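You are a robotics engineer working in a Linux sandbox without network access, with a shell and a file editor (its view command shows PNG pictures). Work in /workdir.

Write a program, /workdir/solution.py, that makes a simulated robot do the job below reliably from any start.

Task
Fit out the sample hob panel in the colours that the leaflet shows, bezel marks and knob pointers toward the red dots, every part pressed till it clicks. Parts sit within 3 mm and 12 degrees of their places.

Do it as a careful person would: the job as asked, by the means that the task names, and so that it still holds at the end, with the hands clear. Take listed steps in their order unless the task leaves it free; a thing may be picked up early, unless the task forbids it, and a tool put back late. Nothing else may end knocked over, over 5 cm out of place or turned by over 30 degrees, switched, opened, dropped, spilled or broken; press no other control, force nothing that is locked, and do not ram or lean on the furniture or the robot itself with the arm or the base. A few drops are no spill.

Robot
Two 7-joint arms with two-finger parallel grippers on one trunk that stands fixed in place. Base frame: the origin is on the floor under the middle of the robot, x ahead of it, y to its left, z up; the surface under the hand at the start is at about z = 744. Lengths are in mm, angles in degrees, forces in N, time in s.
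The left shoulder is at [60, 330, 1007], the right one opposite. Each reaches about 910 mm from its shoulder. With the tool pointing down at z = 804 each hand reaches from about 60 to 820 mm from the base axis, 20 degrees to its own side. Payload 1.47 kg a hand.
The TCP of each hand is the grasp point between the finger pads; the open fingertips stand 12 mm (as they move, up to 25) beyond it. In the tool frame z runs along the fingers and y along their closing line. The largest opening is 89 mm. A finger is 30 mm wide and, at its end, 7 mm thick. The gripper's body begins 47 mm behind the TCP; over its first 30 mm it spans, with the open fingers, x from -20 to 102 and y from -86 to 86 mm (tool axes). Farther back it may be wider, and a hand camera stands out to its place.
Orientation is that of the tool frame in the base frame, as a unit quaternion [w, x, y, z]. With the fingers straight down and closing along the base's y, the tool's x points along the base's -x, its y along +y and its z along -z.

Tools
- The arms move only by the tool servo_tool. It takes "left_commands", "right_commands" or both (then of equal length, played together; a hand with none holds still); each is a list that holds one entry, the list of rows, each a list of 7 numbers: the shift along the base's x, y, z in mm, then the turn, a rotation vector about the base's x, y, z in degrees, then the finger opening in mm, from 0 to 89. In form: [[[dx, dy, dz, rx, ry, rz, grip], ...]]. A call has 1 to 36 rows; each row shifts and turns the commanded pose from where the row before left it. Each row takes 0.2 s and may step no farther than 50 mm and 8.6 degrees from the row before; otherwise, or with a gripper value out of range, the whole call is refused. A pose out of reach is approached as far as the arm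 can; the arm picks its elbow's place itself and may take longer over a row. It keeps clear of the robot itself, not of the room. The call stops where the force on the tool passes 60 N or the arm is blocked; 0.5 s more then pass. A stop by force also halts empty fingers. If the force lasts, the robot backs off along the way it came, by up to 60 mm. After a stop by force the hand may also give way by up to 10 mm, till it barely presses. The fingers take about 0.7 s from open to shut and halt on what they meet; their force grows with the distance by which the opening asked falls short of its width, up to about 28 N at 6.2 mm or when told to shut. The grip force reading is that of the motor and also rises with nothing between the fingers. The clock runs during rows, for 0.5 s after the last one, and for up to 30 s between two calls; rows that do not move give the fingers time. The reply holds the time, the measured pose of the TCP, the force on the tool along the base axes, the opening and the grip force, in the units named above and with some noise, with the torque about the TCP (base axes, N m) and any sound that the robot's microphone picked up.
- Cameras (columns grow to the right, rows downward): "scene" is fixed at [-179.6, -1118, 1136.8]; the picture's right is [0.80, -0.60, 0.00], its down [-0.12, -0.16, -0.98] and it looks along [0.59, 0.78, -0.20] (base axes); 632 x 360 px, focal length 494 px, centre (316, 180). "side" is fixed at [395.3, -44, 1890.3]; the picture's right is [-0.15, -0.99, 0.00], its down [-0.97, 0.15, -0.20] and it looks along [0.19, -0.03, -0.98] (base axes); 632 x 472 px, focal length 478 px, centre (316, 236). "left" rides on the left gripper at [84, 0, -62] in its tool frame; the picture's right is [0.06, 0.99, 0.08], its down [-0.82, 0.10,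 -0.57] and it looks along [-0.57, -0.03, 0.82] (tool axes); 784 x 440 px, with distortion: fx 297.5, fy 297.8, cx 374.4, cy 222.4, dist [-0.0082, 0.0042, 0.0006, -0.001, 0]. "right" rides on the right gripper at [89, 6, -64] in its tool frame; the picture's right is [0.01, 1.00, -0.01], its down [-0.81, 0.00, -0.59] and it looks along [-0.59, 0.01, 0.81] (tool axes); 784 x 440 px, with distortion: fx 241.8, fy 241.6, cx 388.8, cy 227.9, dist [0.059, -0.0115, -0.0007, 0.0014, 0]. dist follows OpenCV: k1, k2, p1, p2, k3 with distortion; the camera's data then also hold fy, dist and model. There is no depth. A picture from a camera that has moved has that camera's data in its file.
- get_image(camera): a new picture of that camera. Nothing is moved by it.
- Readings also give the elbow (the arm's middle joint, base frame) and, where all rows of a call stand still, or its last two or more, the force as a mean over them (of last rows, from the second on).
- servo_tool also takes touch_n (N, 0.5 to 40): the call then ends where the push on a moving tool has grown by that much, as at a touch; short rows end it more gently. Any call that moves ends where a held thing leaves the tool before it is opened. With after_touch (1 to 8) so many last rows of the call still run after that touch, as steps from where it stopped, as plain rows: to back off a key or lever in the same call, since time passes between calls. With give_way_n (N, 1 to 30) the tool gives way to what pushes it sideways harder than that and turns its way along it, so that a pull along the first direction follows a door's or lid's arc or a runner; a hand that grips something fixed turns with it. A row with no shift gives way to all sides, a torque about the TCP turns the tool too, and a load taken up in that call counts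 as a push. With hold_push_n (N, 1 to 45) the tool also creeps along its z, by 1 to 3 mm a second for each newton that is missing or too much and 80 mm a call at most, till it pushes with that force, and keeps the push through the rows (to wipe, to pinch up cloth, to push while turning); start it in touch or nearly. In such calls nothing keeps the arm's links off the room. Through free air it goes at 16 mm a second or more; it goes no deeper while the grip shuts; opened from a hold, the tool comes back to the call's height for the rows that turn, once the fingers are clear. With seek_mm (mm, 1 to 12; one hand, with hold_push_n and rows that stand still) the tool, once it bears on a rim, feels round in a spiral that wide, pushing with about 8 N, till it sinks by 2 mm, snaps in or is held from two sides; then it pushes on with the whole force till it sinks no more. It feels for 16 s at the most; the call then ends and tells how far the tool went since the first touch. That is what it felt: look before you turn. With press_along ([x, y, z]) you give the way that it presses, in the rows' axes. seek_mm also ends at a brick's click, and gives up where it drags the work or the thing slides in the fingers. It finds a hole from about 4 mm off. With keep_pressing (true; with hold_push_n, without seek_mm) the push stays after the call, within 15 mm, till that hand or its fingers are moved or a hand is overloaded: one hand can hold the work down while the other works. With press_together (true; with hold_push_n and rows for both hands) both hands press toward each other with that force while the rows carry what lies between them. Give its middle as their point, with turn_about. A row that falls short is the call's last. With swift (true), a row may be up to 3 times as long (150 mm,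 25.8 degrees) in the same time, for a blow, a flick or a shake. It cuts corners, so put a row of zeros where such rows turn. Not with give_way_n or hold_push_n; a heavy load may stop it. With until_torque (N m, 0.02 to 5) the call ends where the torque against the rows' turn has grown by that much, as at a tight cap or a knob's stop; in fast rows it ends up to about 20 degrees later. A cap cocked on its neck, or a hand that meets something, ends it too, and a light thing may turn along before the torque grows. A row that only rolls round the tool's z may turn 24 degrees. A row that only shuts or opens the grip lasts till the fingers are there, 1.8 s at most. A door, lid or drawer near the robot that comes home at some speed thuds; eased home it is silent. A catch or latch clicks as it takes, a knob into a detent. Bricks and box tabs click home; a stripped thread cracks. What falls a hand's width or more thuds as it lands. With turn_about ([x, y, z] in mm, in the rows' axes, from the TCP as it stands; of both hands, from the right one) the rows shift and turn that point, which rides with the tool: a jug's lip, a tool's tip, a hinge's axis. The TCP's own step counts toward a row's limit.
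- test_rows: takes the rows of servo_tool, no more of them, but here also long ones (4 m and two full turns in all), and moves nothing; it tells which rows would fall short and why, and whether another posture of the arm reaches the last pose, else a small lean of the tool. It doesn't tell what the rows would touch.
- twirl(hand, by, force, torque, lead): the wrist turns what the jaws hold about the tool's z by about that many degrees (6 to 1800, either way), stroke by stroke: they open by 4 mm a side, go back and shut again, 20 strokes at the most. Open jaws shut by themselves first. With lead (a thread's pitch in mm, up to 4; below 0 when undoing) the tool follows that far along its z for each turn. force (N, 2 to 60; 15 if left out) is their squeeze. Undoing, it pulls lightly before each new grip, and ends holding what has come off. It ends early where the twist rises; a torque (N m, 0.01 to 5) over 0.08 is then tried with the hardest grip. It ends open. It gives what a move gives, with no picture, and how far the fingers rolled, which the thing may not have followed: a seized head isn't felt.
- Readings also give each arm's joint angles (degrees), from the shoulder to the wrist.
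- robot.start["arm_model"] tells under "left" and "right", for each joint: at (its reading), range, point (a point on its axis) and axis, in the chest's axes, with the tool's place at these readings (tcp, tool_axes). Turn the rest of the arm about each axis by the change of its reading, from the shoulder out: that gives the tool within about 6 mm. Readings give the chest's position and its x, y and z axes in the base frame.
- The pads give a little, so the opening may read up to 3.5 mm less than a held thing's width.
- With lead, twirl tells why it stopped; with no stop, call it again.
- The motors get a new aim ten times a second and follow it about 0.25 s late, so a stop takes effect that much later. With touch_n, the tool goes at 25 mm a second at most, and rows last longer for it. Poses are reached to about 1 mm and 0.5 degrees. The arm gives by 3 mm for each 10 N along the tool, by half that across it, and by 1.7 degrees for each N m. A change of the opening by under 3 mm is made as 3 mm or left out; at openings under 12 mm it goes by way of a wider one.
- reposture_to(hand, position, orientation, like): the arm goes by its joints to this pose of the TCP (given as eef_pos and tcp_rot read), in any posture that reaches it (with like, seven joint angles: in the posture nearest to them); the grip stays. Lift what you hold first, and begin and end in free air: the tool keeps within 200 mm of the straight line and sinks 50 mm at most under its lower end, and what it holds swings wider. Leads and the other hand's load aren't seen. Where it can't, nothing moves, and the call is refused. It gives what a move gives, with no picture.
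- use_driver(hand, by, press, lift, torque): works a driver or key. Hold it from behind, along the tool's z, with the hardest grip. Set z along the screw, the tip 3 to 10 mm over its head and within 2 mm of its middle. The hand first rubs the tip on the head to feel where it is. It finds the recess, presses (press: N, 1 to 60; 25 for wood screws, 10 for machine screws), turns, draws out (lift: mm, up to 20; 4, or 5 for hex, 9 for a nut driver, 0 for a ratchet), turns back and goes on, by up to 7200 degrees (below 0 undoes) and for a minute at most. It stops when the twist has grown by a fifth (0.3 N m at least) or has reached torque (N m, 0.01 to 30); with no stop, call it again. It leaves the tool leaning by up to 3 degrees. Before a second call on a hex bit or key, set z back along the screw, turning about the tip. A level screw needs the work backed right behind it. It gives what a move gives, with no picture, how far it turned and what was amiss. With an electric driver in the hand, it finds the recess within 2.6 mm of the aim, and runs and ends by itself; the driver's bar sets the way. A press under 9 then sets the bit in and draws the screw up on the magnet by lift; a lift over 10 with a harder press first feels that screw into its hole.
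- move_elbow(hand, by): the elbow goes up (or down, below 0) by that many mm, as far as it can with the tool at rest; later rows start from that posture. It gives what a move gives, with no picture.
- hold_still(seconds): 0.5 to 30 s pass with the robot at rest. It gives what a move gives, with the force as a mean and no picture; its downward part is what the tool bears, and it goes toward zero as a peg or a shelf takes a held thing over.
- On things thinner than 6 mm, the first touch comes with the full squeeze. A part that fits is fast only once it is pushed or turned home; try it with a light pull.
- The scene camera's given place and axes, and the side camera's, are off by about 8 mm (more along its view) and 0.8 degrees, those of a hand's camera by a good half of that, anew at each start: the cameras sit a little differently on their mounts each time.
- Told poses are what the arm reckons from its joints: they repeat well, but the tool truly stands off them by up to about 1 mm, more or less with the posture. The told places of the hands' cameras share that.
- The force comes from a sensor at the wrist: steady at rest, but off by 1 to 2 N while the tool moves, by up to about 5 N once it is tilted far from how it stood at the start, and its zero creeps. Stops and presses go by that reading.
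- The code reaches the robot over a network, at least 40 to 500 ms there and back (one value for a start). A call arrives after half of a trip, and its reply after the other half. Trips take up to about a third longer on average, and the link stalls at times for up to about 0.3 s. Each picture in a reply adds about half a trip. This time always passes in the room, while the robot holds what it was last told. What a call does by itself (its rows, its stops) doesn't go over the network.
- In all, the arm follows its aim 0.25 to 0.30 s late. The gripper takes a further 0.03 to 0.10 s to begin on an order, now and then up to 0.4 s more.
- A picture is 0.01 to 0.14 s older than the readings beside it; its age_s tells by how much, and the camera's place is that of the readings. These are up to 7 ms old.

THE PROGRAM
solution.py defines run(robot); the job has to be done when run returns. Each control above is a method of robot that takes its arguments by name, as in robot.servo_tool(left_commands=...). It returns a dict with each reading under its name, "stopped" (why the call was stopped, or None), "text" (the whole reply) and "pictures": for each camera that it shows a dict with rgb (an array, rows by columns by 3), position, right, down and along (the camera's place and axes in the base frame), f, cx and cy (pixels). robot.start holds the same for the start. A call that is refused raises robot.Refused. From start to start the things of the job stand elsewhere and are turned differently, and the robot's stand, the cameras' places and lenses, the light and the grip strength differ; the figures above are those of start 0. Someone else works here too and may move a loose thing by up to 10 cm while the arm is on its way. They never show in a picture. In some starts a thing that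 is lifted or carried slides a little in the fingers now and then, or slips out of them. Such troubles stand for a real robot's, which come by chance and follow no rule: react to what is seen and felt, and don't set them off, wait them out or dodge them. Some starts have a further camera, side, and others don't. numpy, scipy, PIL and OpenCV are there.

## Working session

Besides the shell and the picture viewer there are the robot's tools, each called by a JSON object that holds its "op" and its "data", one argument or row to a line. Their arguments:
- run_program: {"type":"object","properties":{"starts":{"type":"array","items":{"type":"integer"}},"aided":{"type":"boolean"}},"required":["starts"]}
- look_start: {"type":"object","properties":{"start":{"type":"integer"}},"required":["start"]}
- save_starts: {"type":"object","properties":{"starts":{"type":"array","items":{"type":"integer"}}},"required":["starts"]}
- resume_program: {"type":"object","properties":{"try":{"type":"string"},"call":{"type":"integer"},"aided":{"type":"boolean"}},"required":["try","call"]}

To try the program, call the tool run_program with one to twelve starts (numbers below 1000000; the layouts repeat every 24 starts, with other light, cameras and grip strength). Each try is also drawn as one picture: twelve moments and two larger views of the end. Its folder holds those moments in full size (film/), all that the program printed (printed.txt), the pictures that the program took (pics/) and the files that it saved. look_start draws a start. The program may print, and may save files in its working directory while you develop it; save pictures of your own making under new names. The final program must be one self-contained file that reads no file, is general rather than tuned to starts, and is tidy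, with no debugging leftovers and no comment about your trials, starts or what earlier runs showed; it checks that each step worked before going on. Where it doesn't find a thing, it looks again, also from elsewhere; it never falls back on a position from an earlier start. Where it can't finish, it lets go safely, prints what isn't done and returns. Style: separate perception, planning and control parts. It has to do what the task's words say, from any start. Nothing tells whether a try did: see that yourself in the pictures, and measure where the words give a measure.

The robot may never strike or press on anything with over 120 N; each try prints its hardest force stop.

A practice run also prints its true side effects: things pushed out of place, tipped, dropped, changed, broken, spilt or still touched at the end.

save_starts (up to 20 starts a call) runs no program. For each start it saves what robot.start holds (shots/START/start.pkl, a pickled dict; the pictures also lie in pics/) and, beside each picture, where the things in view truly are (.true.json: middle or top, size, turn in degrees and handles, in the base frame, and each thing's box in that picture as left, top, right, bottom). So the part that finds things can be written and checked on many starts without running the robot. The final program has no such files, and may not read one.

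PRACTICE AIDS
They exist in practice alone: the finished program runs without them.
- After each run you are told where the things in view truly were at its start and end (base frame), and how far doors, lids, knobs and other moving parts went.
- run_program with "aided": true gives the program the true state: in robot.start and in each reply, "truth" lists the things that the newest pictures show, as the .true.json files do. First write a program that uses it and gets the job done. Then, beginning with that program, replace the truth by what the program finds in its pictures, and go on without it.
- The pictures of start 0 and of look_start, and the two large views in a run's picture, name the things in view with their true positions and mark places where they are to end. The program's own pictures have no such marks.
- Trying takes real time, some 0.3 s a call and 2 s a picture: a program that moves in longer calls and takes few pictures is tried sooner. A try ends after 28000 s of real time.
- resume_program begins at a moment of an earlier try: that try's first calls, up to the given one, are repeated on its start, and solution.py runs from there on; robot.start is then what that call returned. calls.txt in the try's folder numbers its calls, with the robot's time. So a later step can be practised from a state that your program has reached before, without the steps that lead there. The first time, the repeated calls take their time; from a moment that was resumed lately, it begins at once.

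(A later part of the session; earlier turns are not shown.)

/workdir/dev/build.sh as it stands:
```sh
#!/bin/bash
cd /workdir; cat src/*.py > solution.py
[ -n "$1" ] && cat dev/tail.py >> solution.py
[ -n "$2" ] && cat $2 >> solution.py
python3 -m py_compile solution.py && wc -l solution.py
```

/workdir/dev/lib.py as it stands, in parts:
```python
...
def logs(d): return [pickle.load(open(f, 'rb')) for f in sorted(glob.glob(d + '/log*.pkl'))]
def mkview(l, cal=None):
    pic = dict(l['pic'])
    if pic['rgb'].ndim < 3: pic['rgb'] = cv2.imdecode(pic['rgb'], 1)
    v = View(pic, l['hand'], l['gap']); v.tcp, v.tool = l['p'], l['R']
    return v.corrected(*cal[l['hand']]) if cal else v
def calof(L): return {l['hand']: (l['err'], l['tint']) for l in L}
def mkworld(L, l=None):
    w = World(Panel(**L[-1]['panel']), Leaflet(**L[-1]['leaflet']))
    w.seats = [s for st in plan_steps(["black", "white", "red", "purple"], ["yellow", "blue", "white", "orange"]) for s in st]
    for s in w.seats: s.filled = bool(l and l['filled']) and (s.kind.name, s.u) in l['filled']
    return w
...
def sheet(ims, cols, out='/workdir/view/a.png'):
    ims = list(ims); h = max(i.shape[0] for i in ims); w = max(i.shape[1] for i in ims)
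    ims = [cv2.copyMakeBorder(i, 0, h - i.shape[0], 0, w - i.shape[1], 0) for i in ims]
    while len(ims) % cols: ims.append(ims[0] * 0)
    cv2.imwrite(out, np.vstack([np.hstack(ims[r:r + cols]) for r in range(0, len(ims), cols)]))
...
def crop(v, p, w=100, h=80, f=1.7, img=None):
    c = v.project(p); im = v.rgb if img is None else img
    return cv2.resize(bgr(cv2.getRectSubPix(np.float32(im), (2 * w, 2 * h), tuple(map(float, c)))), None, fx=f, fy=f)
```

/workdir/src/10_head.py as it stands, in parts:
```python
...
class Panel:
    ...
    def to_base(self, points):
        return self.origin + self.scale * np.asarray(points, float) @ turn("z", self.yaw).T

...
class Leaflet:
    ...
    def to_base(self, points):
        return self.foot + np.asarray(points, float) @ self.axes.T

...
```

```bash
cd /workdir; python3 dev/t7.py 013 | sed -e 's/\.0,/,/g' -e 's/\.0\]/]/g' -e 's/  */ /g' -e 's/^013_//' -e 's/TRUE \[[^]]*\]//' -e 's/ [0-9.]*s$//' > /tmp/o.txt; awk '/ far /{printf "%s ", $0; print ""; next} {print}' /tmp/o.txt | sed -e 's/ far / f/' -e 's/ dist//' | awk '{ if ($0 ~ / f[0-9]+ \[/) {printf "%s || ", $0} else print }'
```

```text
10:23 bezel f3 [3, 327, 238, 82] 4  || 10:26 bezel  yaw -30.0 tilt 0 uvw [-3, -101, -18] | POSE err [0.5 0.3 0.6] ang 60 tilt 0 score 0.74
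10:42 black knob f3 [3, 40, 150] 3  || 10:45 black knob  yaw -95.0 tilt 90 uvw [82, 82, -2] | POSE err [-3.3 0.7 -1.5] ang 44 tilt 18 score 0.69
10:48 black knob  yaw -115.0 tilt 90 uvw [239, 137, -3] | POSE err [-0.8 0.7 1.1] ang -28 tilt 91 score 0.78
10:51 black knob  yaw -139.0 tilt 0 uvw [249, 141, -10] | POSE err [-0.1 0.3 0.8] ang -48 tilt 0 score 0.83
10:63 blue cap f3 [0] 1  || 10:66 blue cap  yaw -120.0 tilt 0 uvw [107, 21, 5] | POSE err [0.5 2.3 5.6] ang -117 tilt 151 score 0.84
10:69 blue cap f3 [2] 1  || 10:72 blue cap  yaw -120.0 tilt 0 uvw [107, 21, 5] | POSE err [1. 2.5 5.1] ang -122 tilt 150 score 0.83
10:76 white cap f3 [2, 237, 284, 109, 678] 14  || 10:79 white cap  yaw -170.0 tilt 0 uvw [70, -126, -17] | POSE err [0.2 0.3 1.2] ang 50 tilt 0 score 0.89
10:86 orange cap f3 [4, 127, 179] 3  || 10:89 orange cap  yaw 177.0 tilt 180 uvw [285, 131, -17] | POSE err [0.7 1.4 1.2] ang -83 tilt 180 score 0.87
10:92 orange cap  yaw 8.0 tilt 0 uvw [25, -109, -17] | POSE err [0. 0.3 1.2] ang -47 tilt 0 score 0.86
10:95 blue cap f3 [0] 1  || 10:98 blue cap  yaw -120.0 tilt 0 uvw [107, 21, 5] | POSE err [1.1 2. 5.3] ang -128 tilt 151 score 0.82
10:101 blue cap f3 [2] 1  || 10:104 blue cap  yaw -120.0 tilt 0 uvw [107, 21, 5] | POSE err [1.1 2.3 5.4] ang -126 tilt 150 score 0.84
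10:108 blue cap f3 [6] 1  || 10:111 blue cap  yaw -120.0 tilt 0 uvw [107, 21, 5] | POSE err [0.9 2.2 5.4] ang -129 tilt 151 score 0.85
10:114 blue cap f3 [2] 1  || 10:117 blue cap  yaw -120.0 tilt 0 uvw [107, 21, 5] | POSE err [1.1 2.2 5.5] ang -129 tilt 150 score 0.84
10:121 spark key f3 [2, 269, 309, 171, 322] 16  || 10:124 spark key  yaw 50.0 tilt 90 uvw [346, 100, -12] | POSE err [0.6 0.6 1. ] ang -41 tilt 90 score 0.84
10:127 spark key  yaw -155.0 tilt 0 uvw [355, 110, -14] | POSE err [0.3 0.4 0.6] ang 60 tilt 0 score 0.81
10:133 timer lens f3 [2, 116, 106] 3  || 10:136 timer lens  yaw -46.0 tilt 0 uvw [344, 102, -15] | POSE err [ 0.9 -0.1 0.5] ang 147 tilt 0 score 0.72
5:25 bezel f3 [348, 4, 306, 400, 459] 9  || 5:28 bezel  yaw -26.0 tilt 4 uvw [-107, -5, -7] | POSE err [338.5 -21. 55.2] ang -84 tilt 95 score 0.33
5:31 bezel  yaw -26.0 tilt 4 uvw [-107, -5, -7] | POSE err [-0.1 0.6 -1.4] ang 64 tilt 0 score 0.68
5:34 bezel  yaw -38.0 tilt 0 uvw [-108, -101, -17] | POSE err [-0.2 0.7 -0.9] ang 52 tilt 0 score 0.71
5:44 black knob f3 [7, 191, 142, 106, 112] 8  || 5:47 black knob  yaw -104.0 tilt 101 uvw [42, 99, -3] | POSE err [-1.4 -0.2 -0.7] ang -2 tilt 99 score 0.81
5:50 black knob  yaw -154.0 tilt 0 uvw [5, 116, -8] | POSE err [-0.2 -0.1 -1.4] ang -63 tilt 0 score 0.89
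5:63 purple knob f3 [4] 1  || 5:66 purple knob  yaw 7.0 tilt 177 uvw [339, -198, -9] | POSE err [-0.1 -0.4 -0.4] ang 40 tilt 180 score 0.89
5:69 purple knob f3 [4] 1  || 5:72 purple knob  yaw -16.0 tilt 101 uvw [171, -110, -3] | POSE err [-0.4 -0.4 -0.7] ang 64 tilt 100 score 0.87
5:75 purple knob  yaw -29.0 tilt 0 uvw [150, -116, -8] | POSE err [ 0.5 0.1 -1.4] ang 61 tilt 0 score 0.87
5:83 white cap f3 [2, 146, 128, 161, 258] 9  || 5:86 white cap  yaw -85.0 tilt 0 uvw [237, 81, -16] | POSE err [-0.4 -0. -0.3] ang 147 tilt 0 score 0.87
5:92 orange cap f3 [3, 158, 228, 319, 51] 5  || 5:95 orange cap  yaw 31.0 tilt 0 uvw [148, -65, -16] | POSE err [-0. 0.1 4.1] ang 19 tilt 159 score 0.82
5:98 orange cap  yaw 20.0 tilt 0 uvw [145, -111, -16] | POSE err [ 0.1 0. -0.3] ang -71 tilt 0 score 0.85
5:105 yellow cap f3 [3, 367, 333, 305] 4  || 5:108 yellow cap  yaw 21.0 tilt 0 uvw [-72, -5, -16] | POSE err [ 0.5 1.1 -0.3] ang 66 tilt 0 score 0.87
5:114 blue cap f3 [1] 1  || 5:117 blue cap  yaw 28.0 tilt 180 uvw [53, 138, -16] | POSE err [-0.2 0.4 -0.3] ang 66 tilt 180 score 0.85
5:120 blue cap  yaw 107.0 tilt 0 uvw [176, -110, -16] | POSE err [-0. -0.4 -0.3] ang 102 tilt 0 score 0.88
5:126 spark key f3 [2, 312, 334, 274, 222] 26  || 5:129 spark key  yaw 37.0 tilt 90 uvw [400, 103, -11] | POSE err [ 0.4 -0.7 -0.4] ang -51 tilt 90 score 0.83
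5:132 spark key  yaw 43.0 tilt 0 uvw [410, 110, -13] | POSE err [-0.5 -0.6 -0.8] ang 143 tilt 0 score 0.89
5:139 timer lens f3 [10, 206, 234] 3  || 5:142 timer lens  yaw 169.0 tilt 0 uvw [206, 186, -14] | POSE err [ 0.1 0. -0.9] ang 169 tilt 0 score 0.86
8:28 bezel f3 [195, 7, 415, 466, 323] 7  || 8:31 bezel  yaw 81.0 tilt 0 uvw [-72, 121, -18] | POSE err [192.7 10.6 88.8] ang -66 tilt 121 score 0.22
8:34 bezel  yaw 81.0 tilt 0 uvw [-72, 121, -18] | POSE err [ 0.6 -0. 0.5] ang -50 tilt 180 score 0.67
8:37 bezel f3 [255, 38, 7, 333, 428] 6  || 8:40 bezel  yaw 81.0 tilt 0 uvw [-73, 122, -18] | POSE err [199.3 2.5 96.2] ang -78 tilt 108 score 0.18
8:43 bezel  yaw 81.0 tilt 0 uvw [-73, 122, -18] | POSE err [-31.9 13. 0.5] ang 52 tilt 0 score 0.58
8:47 bezel f3 [244, 93, 8, 204, 480] 11  || 8:50 bezel  yaw 135.0 tilt 0 uvw [-16, 145, -18] | POSE
8:53 bezel  yaw 135.0 tilt 0 uvw [-16, 145, -18] | POSE err [ 0.2 -0.6 0.5] ang -135 tilt 0 score 0.79
8:57 bezel f3 [38, 5, 430, 325, 265] 6  || 8:60 bezel  yaw 81.0 tilt 0 uvw [-73, 122, -18] | POSE err [-32. 13.7 0.5] ang 52 tilt 0 score 0.62
8:66 bezel f3 [256, 40, 6, 402, 428] 6  || 8:69 bezel  yaw 81.0 tilt 0 uvw [-73, 122, -18] | POSE err [200. 2.5 94.4] ang -77 tilt 108 score 0.19
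8:72 bezel  yaw 81.0 tilt 0 uvw [-73, 122, -18] | POSE err [-32.3 12.9 0.5] ang 49 tilt 0 score 0.6
8:78 bezel f3 [38, 5, 642, 513] 4  || 8:81 bezel  yaw 81.0 tilt 0 uvw [-73, 122, -18] | POSE err [-31.9 13.4 0.5] ang 52 tilt 0 score 0.61
8:85 bezel f3 [39, 5] 2  || 8:88 bezel  yaw 81.0 tilt 0 uvw [-73, 122, -18] | POSE err [-32.5 13.5 0.5] ang 50 tilt 0 score 0.62
8:92 bezel f3 [39, 5] 2  || 8:95 bezel  yaw 81.0 tilt 0 uvw [-73, 122, -18] | POSE err [-32.3 13.4 0.5] ang 50 tilt 0 score 0.62
8:99 bezel f3 [39, 5] 2  || 8:102 bezel  yaw 81.0 tilt 0 uvw [-73, 122, -18] | POSE err [-32.1 13.4 0.5] ang 51 tilt 0 score 0.62
8:106 bezel f3 [38, 5, 364, 318] 4  || 8:109 bezel  yaw 81.0 tilt 0 uvw [-73, 122, -18] | POSE err [-31.9 13.3 0.5] ang -5 tilt 0 score 0.58
8:113 bezel f3 [38, 7, 482] 3  || 8:116 bezel  yaw 81.0 tilt 0 uvw [-73, 122, -18] | POSE err [-32.1 13.2 0.5] ang 52 tilt 0 score 0.58
8:120 bezel f3 [39, 8, 364, 318] 4  || 8:123 bezel  yaw 81.0 tilt 0 uvw [-73, 122, -18] | POSE err [-32. 13.4 0.5] ang 51 tilt 0 score 0.62
8:127 bezel f3 [38, 8, 362, 316, 484] 5  || 8:130 bezel  yaw 81.0 tilt 0 uvw [-73, 122, -18] | POSE err [-32.4 13.2 0.5] ang 52 tilt 0 score 0.61
8:134 bezel f3 [38, 8] 2  || 8:137 bezel  yaw 81.0 tilt 0 uvw [-73, 122, -18] | POSE err [-32.3 13.3 0.5] ang -7 tilt 0 score 0.62
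8:144 black knob f3 [4, 243, 251, 243, 224] 8  || 8:147 black knob  yaw -77.0 tilt 177 uvw [-2, -100, -10] | POSE err [-0.1 -0.5 1.3] ang -5 tilt 180 score 0.78
8:150 black knob f3 [1, 222, 628, 632, 651] 11  || 8:153 black knob  yaw -156.0 tilt 101 uvw [56, -144, -5] | POSE err [ 0.1 -0.1 1.1] ang -77 tilt 100 score 0.79
8:156 black knob  yaw 111.0 tilt 0 uvw [66, -141, -9] | POSE err [ 0.2 -0.7 0.3] ang -159 tilt 0 score 0.88
8:168 spark key f3 [1, 441, 305, 281, 316] 17  || 8:171 spark key  yaw -43.0 tilt 90 uvw [311, -85, -11] | POSE err [-0.9 -0.7 0.3] ang 48 tilt 90 score 0.88
8:174 spark key  yaw -59.0 tilt 0 uvw [316, -97, -14] | POSE err [-1.2 -0.6 0.8] ang -126 tilt 0 score 0.88
8:180 timer lens f3 [2, 74, 606, 81, 500] 5  || 8:183 timer lens  yaw 81.0 tilt 0 uvw [297, -71, -15] | POSE err [-0.2 -1.9 9.5] ang -10 tilt 35 score 0.66
8:186 timer lens  yaw 62.0 tilt 0 uvw [297, -118, -15] | POSE err [-0.9 -1.1 0.7] ang -130 tilt 0 score 0.67
9:23 bezel f3 [3, 572, 519, 137] 4  || 9:26 bezel  yaw -76.0 tilt 0 uvw [-36, 111, -19] | POSE err [ 0.5 -1. 1.1] ang 15 tilt 0 score 0.67
9:31 bezel f3 [12, 379, 340, 308, 94] 5  || 9:34 bezel  yaw -30.0 tilt 26 uvw [5, -68, -7] | POSE err [42.3 1.9 13.3] ang 126 tilt 76 score 0.08
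9:37 bezel  yaw -30.0 tilt 26 uvw [5, -68, -7] | POSE err [ 65.1 -332.7 13.3] ang -131 tilt 83 score 0.16
9:40 bezel  yaw -30.0 tilt 26 uvw [5, -68, -7] | POSE err [ 65.4 -345.1 -0.9] ang 106 tilt 159 score 0.27
9:48 bezel f8 [7, 350, 293, 269, 149] 6  || 9:51 bezel  yaw -30.0 tilt 26 uvw [5, -68, -7] | POSE err [ 1.6 -0.5 0.4] ang -175 tilt 24 score 0.55
9:54 bezel  yaw -39.0 tilt 0 uvw [-36, -119, -19] | POSE err [ 0.9 -0.6 1.1] ang 52 tilt 0 score 0.68
9:73 black knob f3 [9, 229] 2  || 9:76 black knob  yaw -128.0 tilt 177 uvw [-10, -166, -10] | POSE err [ 0. -0.7 1. ] ang 7 tilt 180 score 0.61
9:79 black knob f3 [4, 185, 121, 237, 698] 5  || 9:82 black knob  yaw -107.0 tilt 0 uvw [157, -86, -10] | POSE err [ 0.9 -0.4 1. ] ang -18 tilt 0 score 0.86
9:89 blue cap f3 [0] 1  || 9:92 blue cap  yaw 122.0 tilt 0 uvw [59, 73, -17] | POSE err [ 0.6 -0.7 0.8] ang -38 tilt 0 score 0.9
9:100 spark key f3 [2, 229, 156, 348, 314] 16  || 9:103 spark key  yaw 35.0 tilt 90 uvw [430, 9, -12] | POSE err [ 0.4 -1.2 1. ] ang 129 tilt 90 score 0.81
9:106 spark key  yaw 85.0 tilt 0 uvw [416, 1, -15] | POSE err [ 0.8 -1.6 1.4] ang -133 tilt 0 score 0.78
9:113 timer lens f3 [None, None, None] 3  || 9:116 timer lens TRUE | POSE err None ang -66 tilt 41 score 0.66
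9:119 timer lens  yaw -144.0 tilt 180 uvw [335, 117, -16] | POSE err [ 1.8 -0.7 10.9] ang -54 tilt 39 score 0.61
9:122 timer lens TRUE | POSE err None ang -55 tilt 37 score 0.6
9:125 timer lens  yaw -147.0 tilt 180 uvw [335, 118, -16] | POSE err [ 1.8 -1. 10.7] ang -57 tilt 38 score 0.61
9:128 timer lens TRUE | POSE err None ang -57 tilt 38 score 0.6
9:131 timer lens TRUE | POSE err None ang -53 tilt 39 score 0.61
9:134 timer lens  yaw -146.0 tilt 180 uvw [339, 119, -16] | POSE err [ 1.1 -0.4 10.8] ang -55 tilt 38 score 0.6
9:137 timer lens TRUE | POSE err None ang -54 tilt 38 score 0.61
9:140 timer lens  yaw -146.0 tilt 180 uvw [337, 120, -16] | POSE err [ 2.2 -0.9 10.3] ang -56 tilt 36 score 0.62
```

```bash
cd /workdir && PIC=013_10:45,013_10:66,013_5:95,013_8:183,013_9:119,013_9:34 python3 dev/t7.py 013 | cut -c1-20
```

```text
013_10:45 black knob
013_10:66 blue cap T
013_5:95 orange cap 
013_8:183 timer lens
013_9:34 bezel TRUE 
013_9:119 timer lens
```

View /workdir/view/a.png

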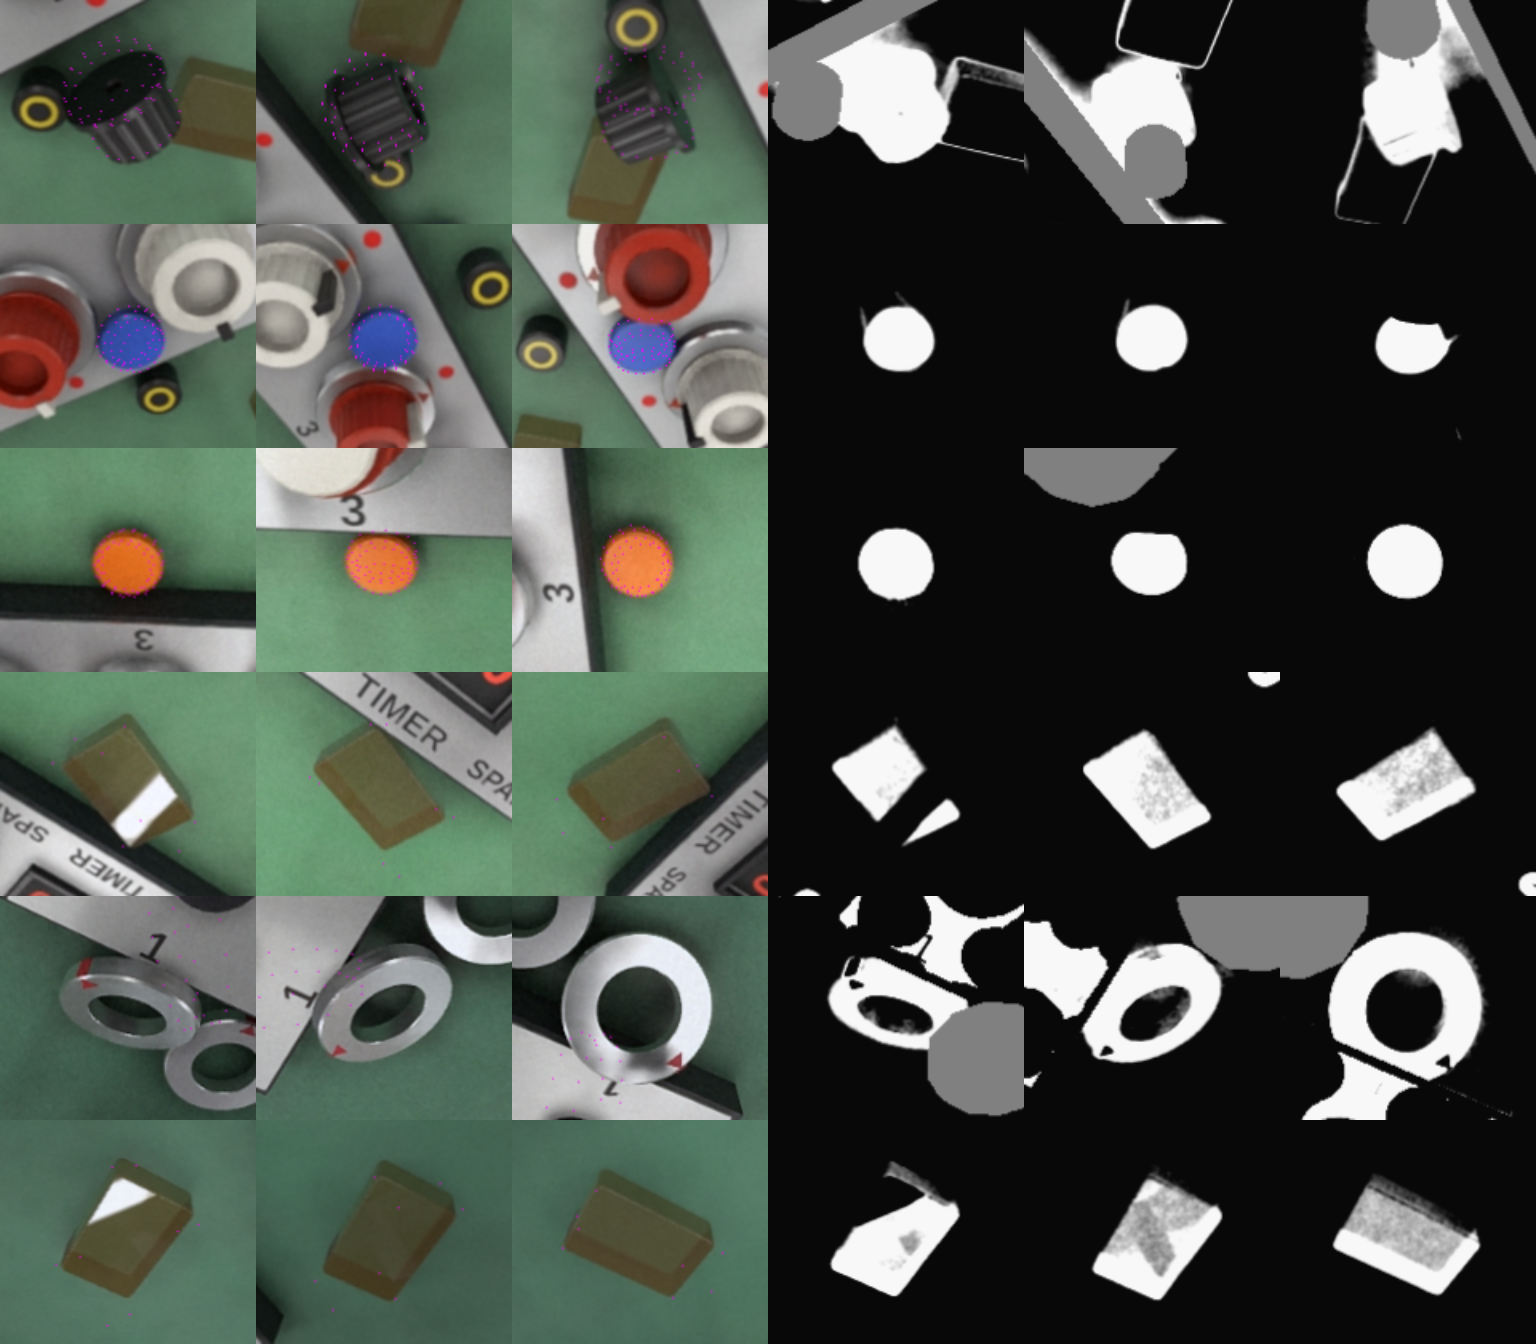

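```bash
cd /workdir && cat > /tmp/a.py <<'E'
exec(open('/workdir/dev/lib.py').read())
ims=[]
for run, n, u in (('012_start5',31,40),('013_start9',52,60),('013_start10',65,90),('013_start5',94,110),('013_start9',91,70),('013_start8',146,20)):
    L = logs('/workdir/runs/'+run); cal = calof(L); w = mkworld(L, L[n-1]); v = mkview(L[n-1], cal)
    c = w.panel.to_base([u,0,10])
    lg = np.log(v.rgb+8)
    lev = lg.mean(axis=-1)
    g = np.hypot(*np.gradient(cv2.GaussianBlur(lev,(0,0),1.0)-cv2.GaussianBlur(lev,(0,0),3.0)))
    g2 = np.hypot(*np.gradient(cv2.GaussianBlur(lev,(0,0),1.0)))
    b = cv2.GaussianBlur(lg,(0,0),1.5); iv = (b[...,0]+b[...,1])/2-b[...,2]
    for im in (v.rgb, np.dstack([g*255/0.02]*3), np.dstack([g2*255/0.04]*3), np.dstack([128+iv*128/0.08]*3)):
        ims.append(crop(v, c, 170, 95, 1.1, im))
sheet(ims, 4)
E
python3 /tmp/a.py
```

```text
(no output)
```

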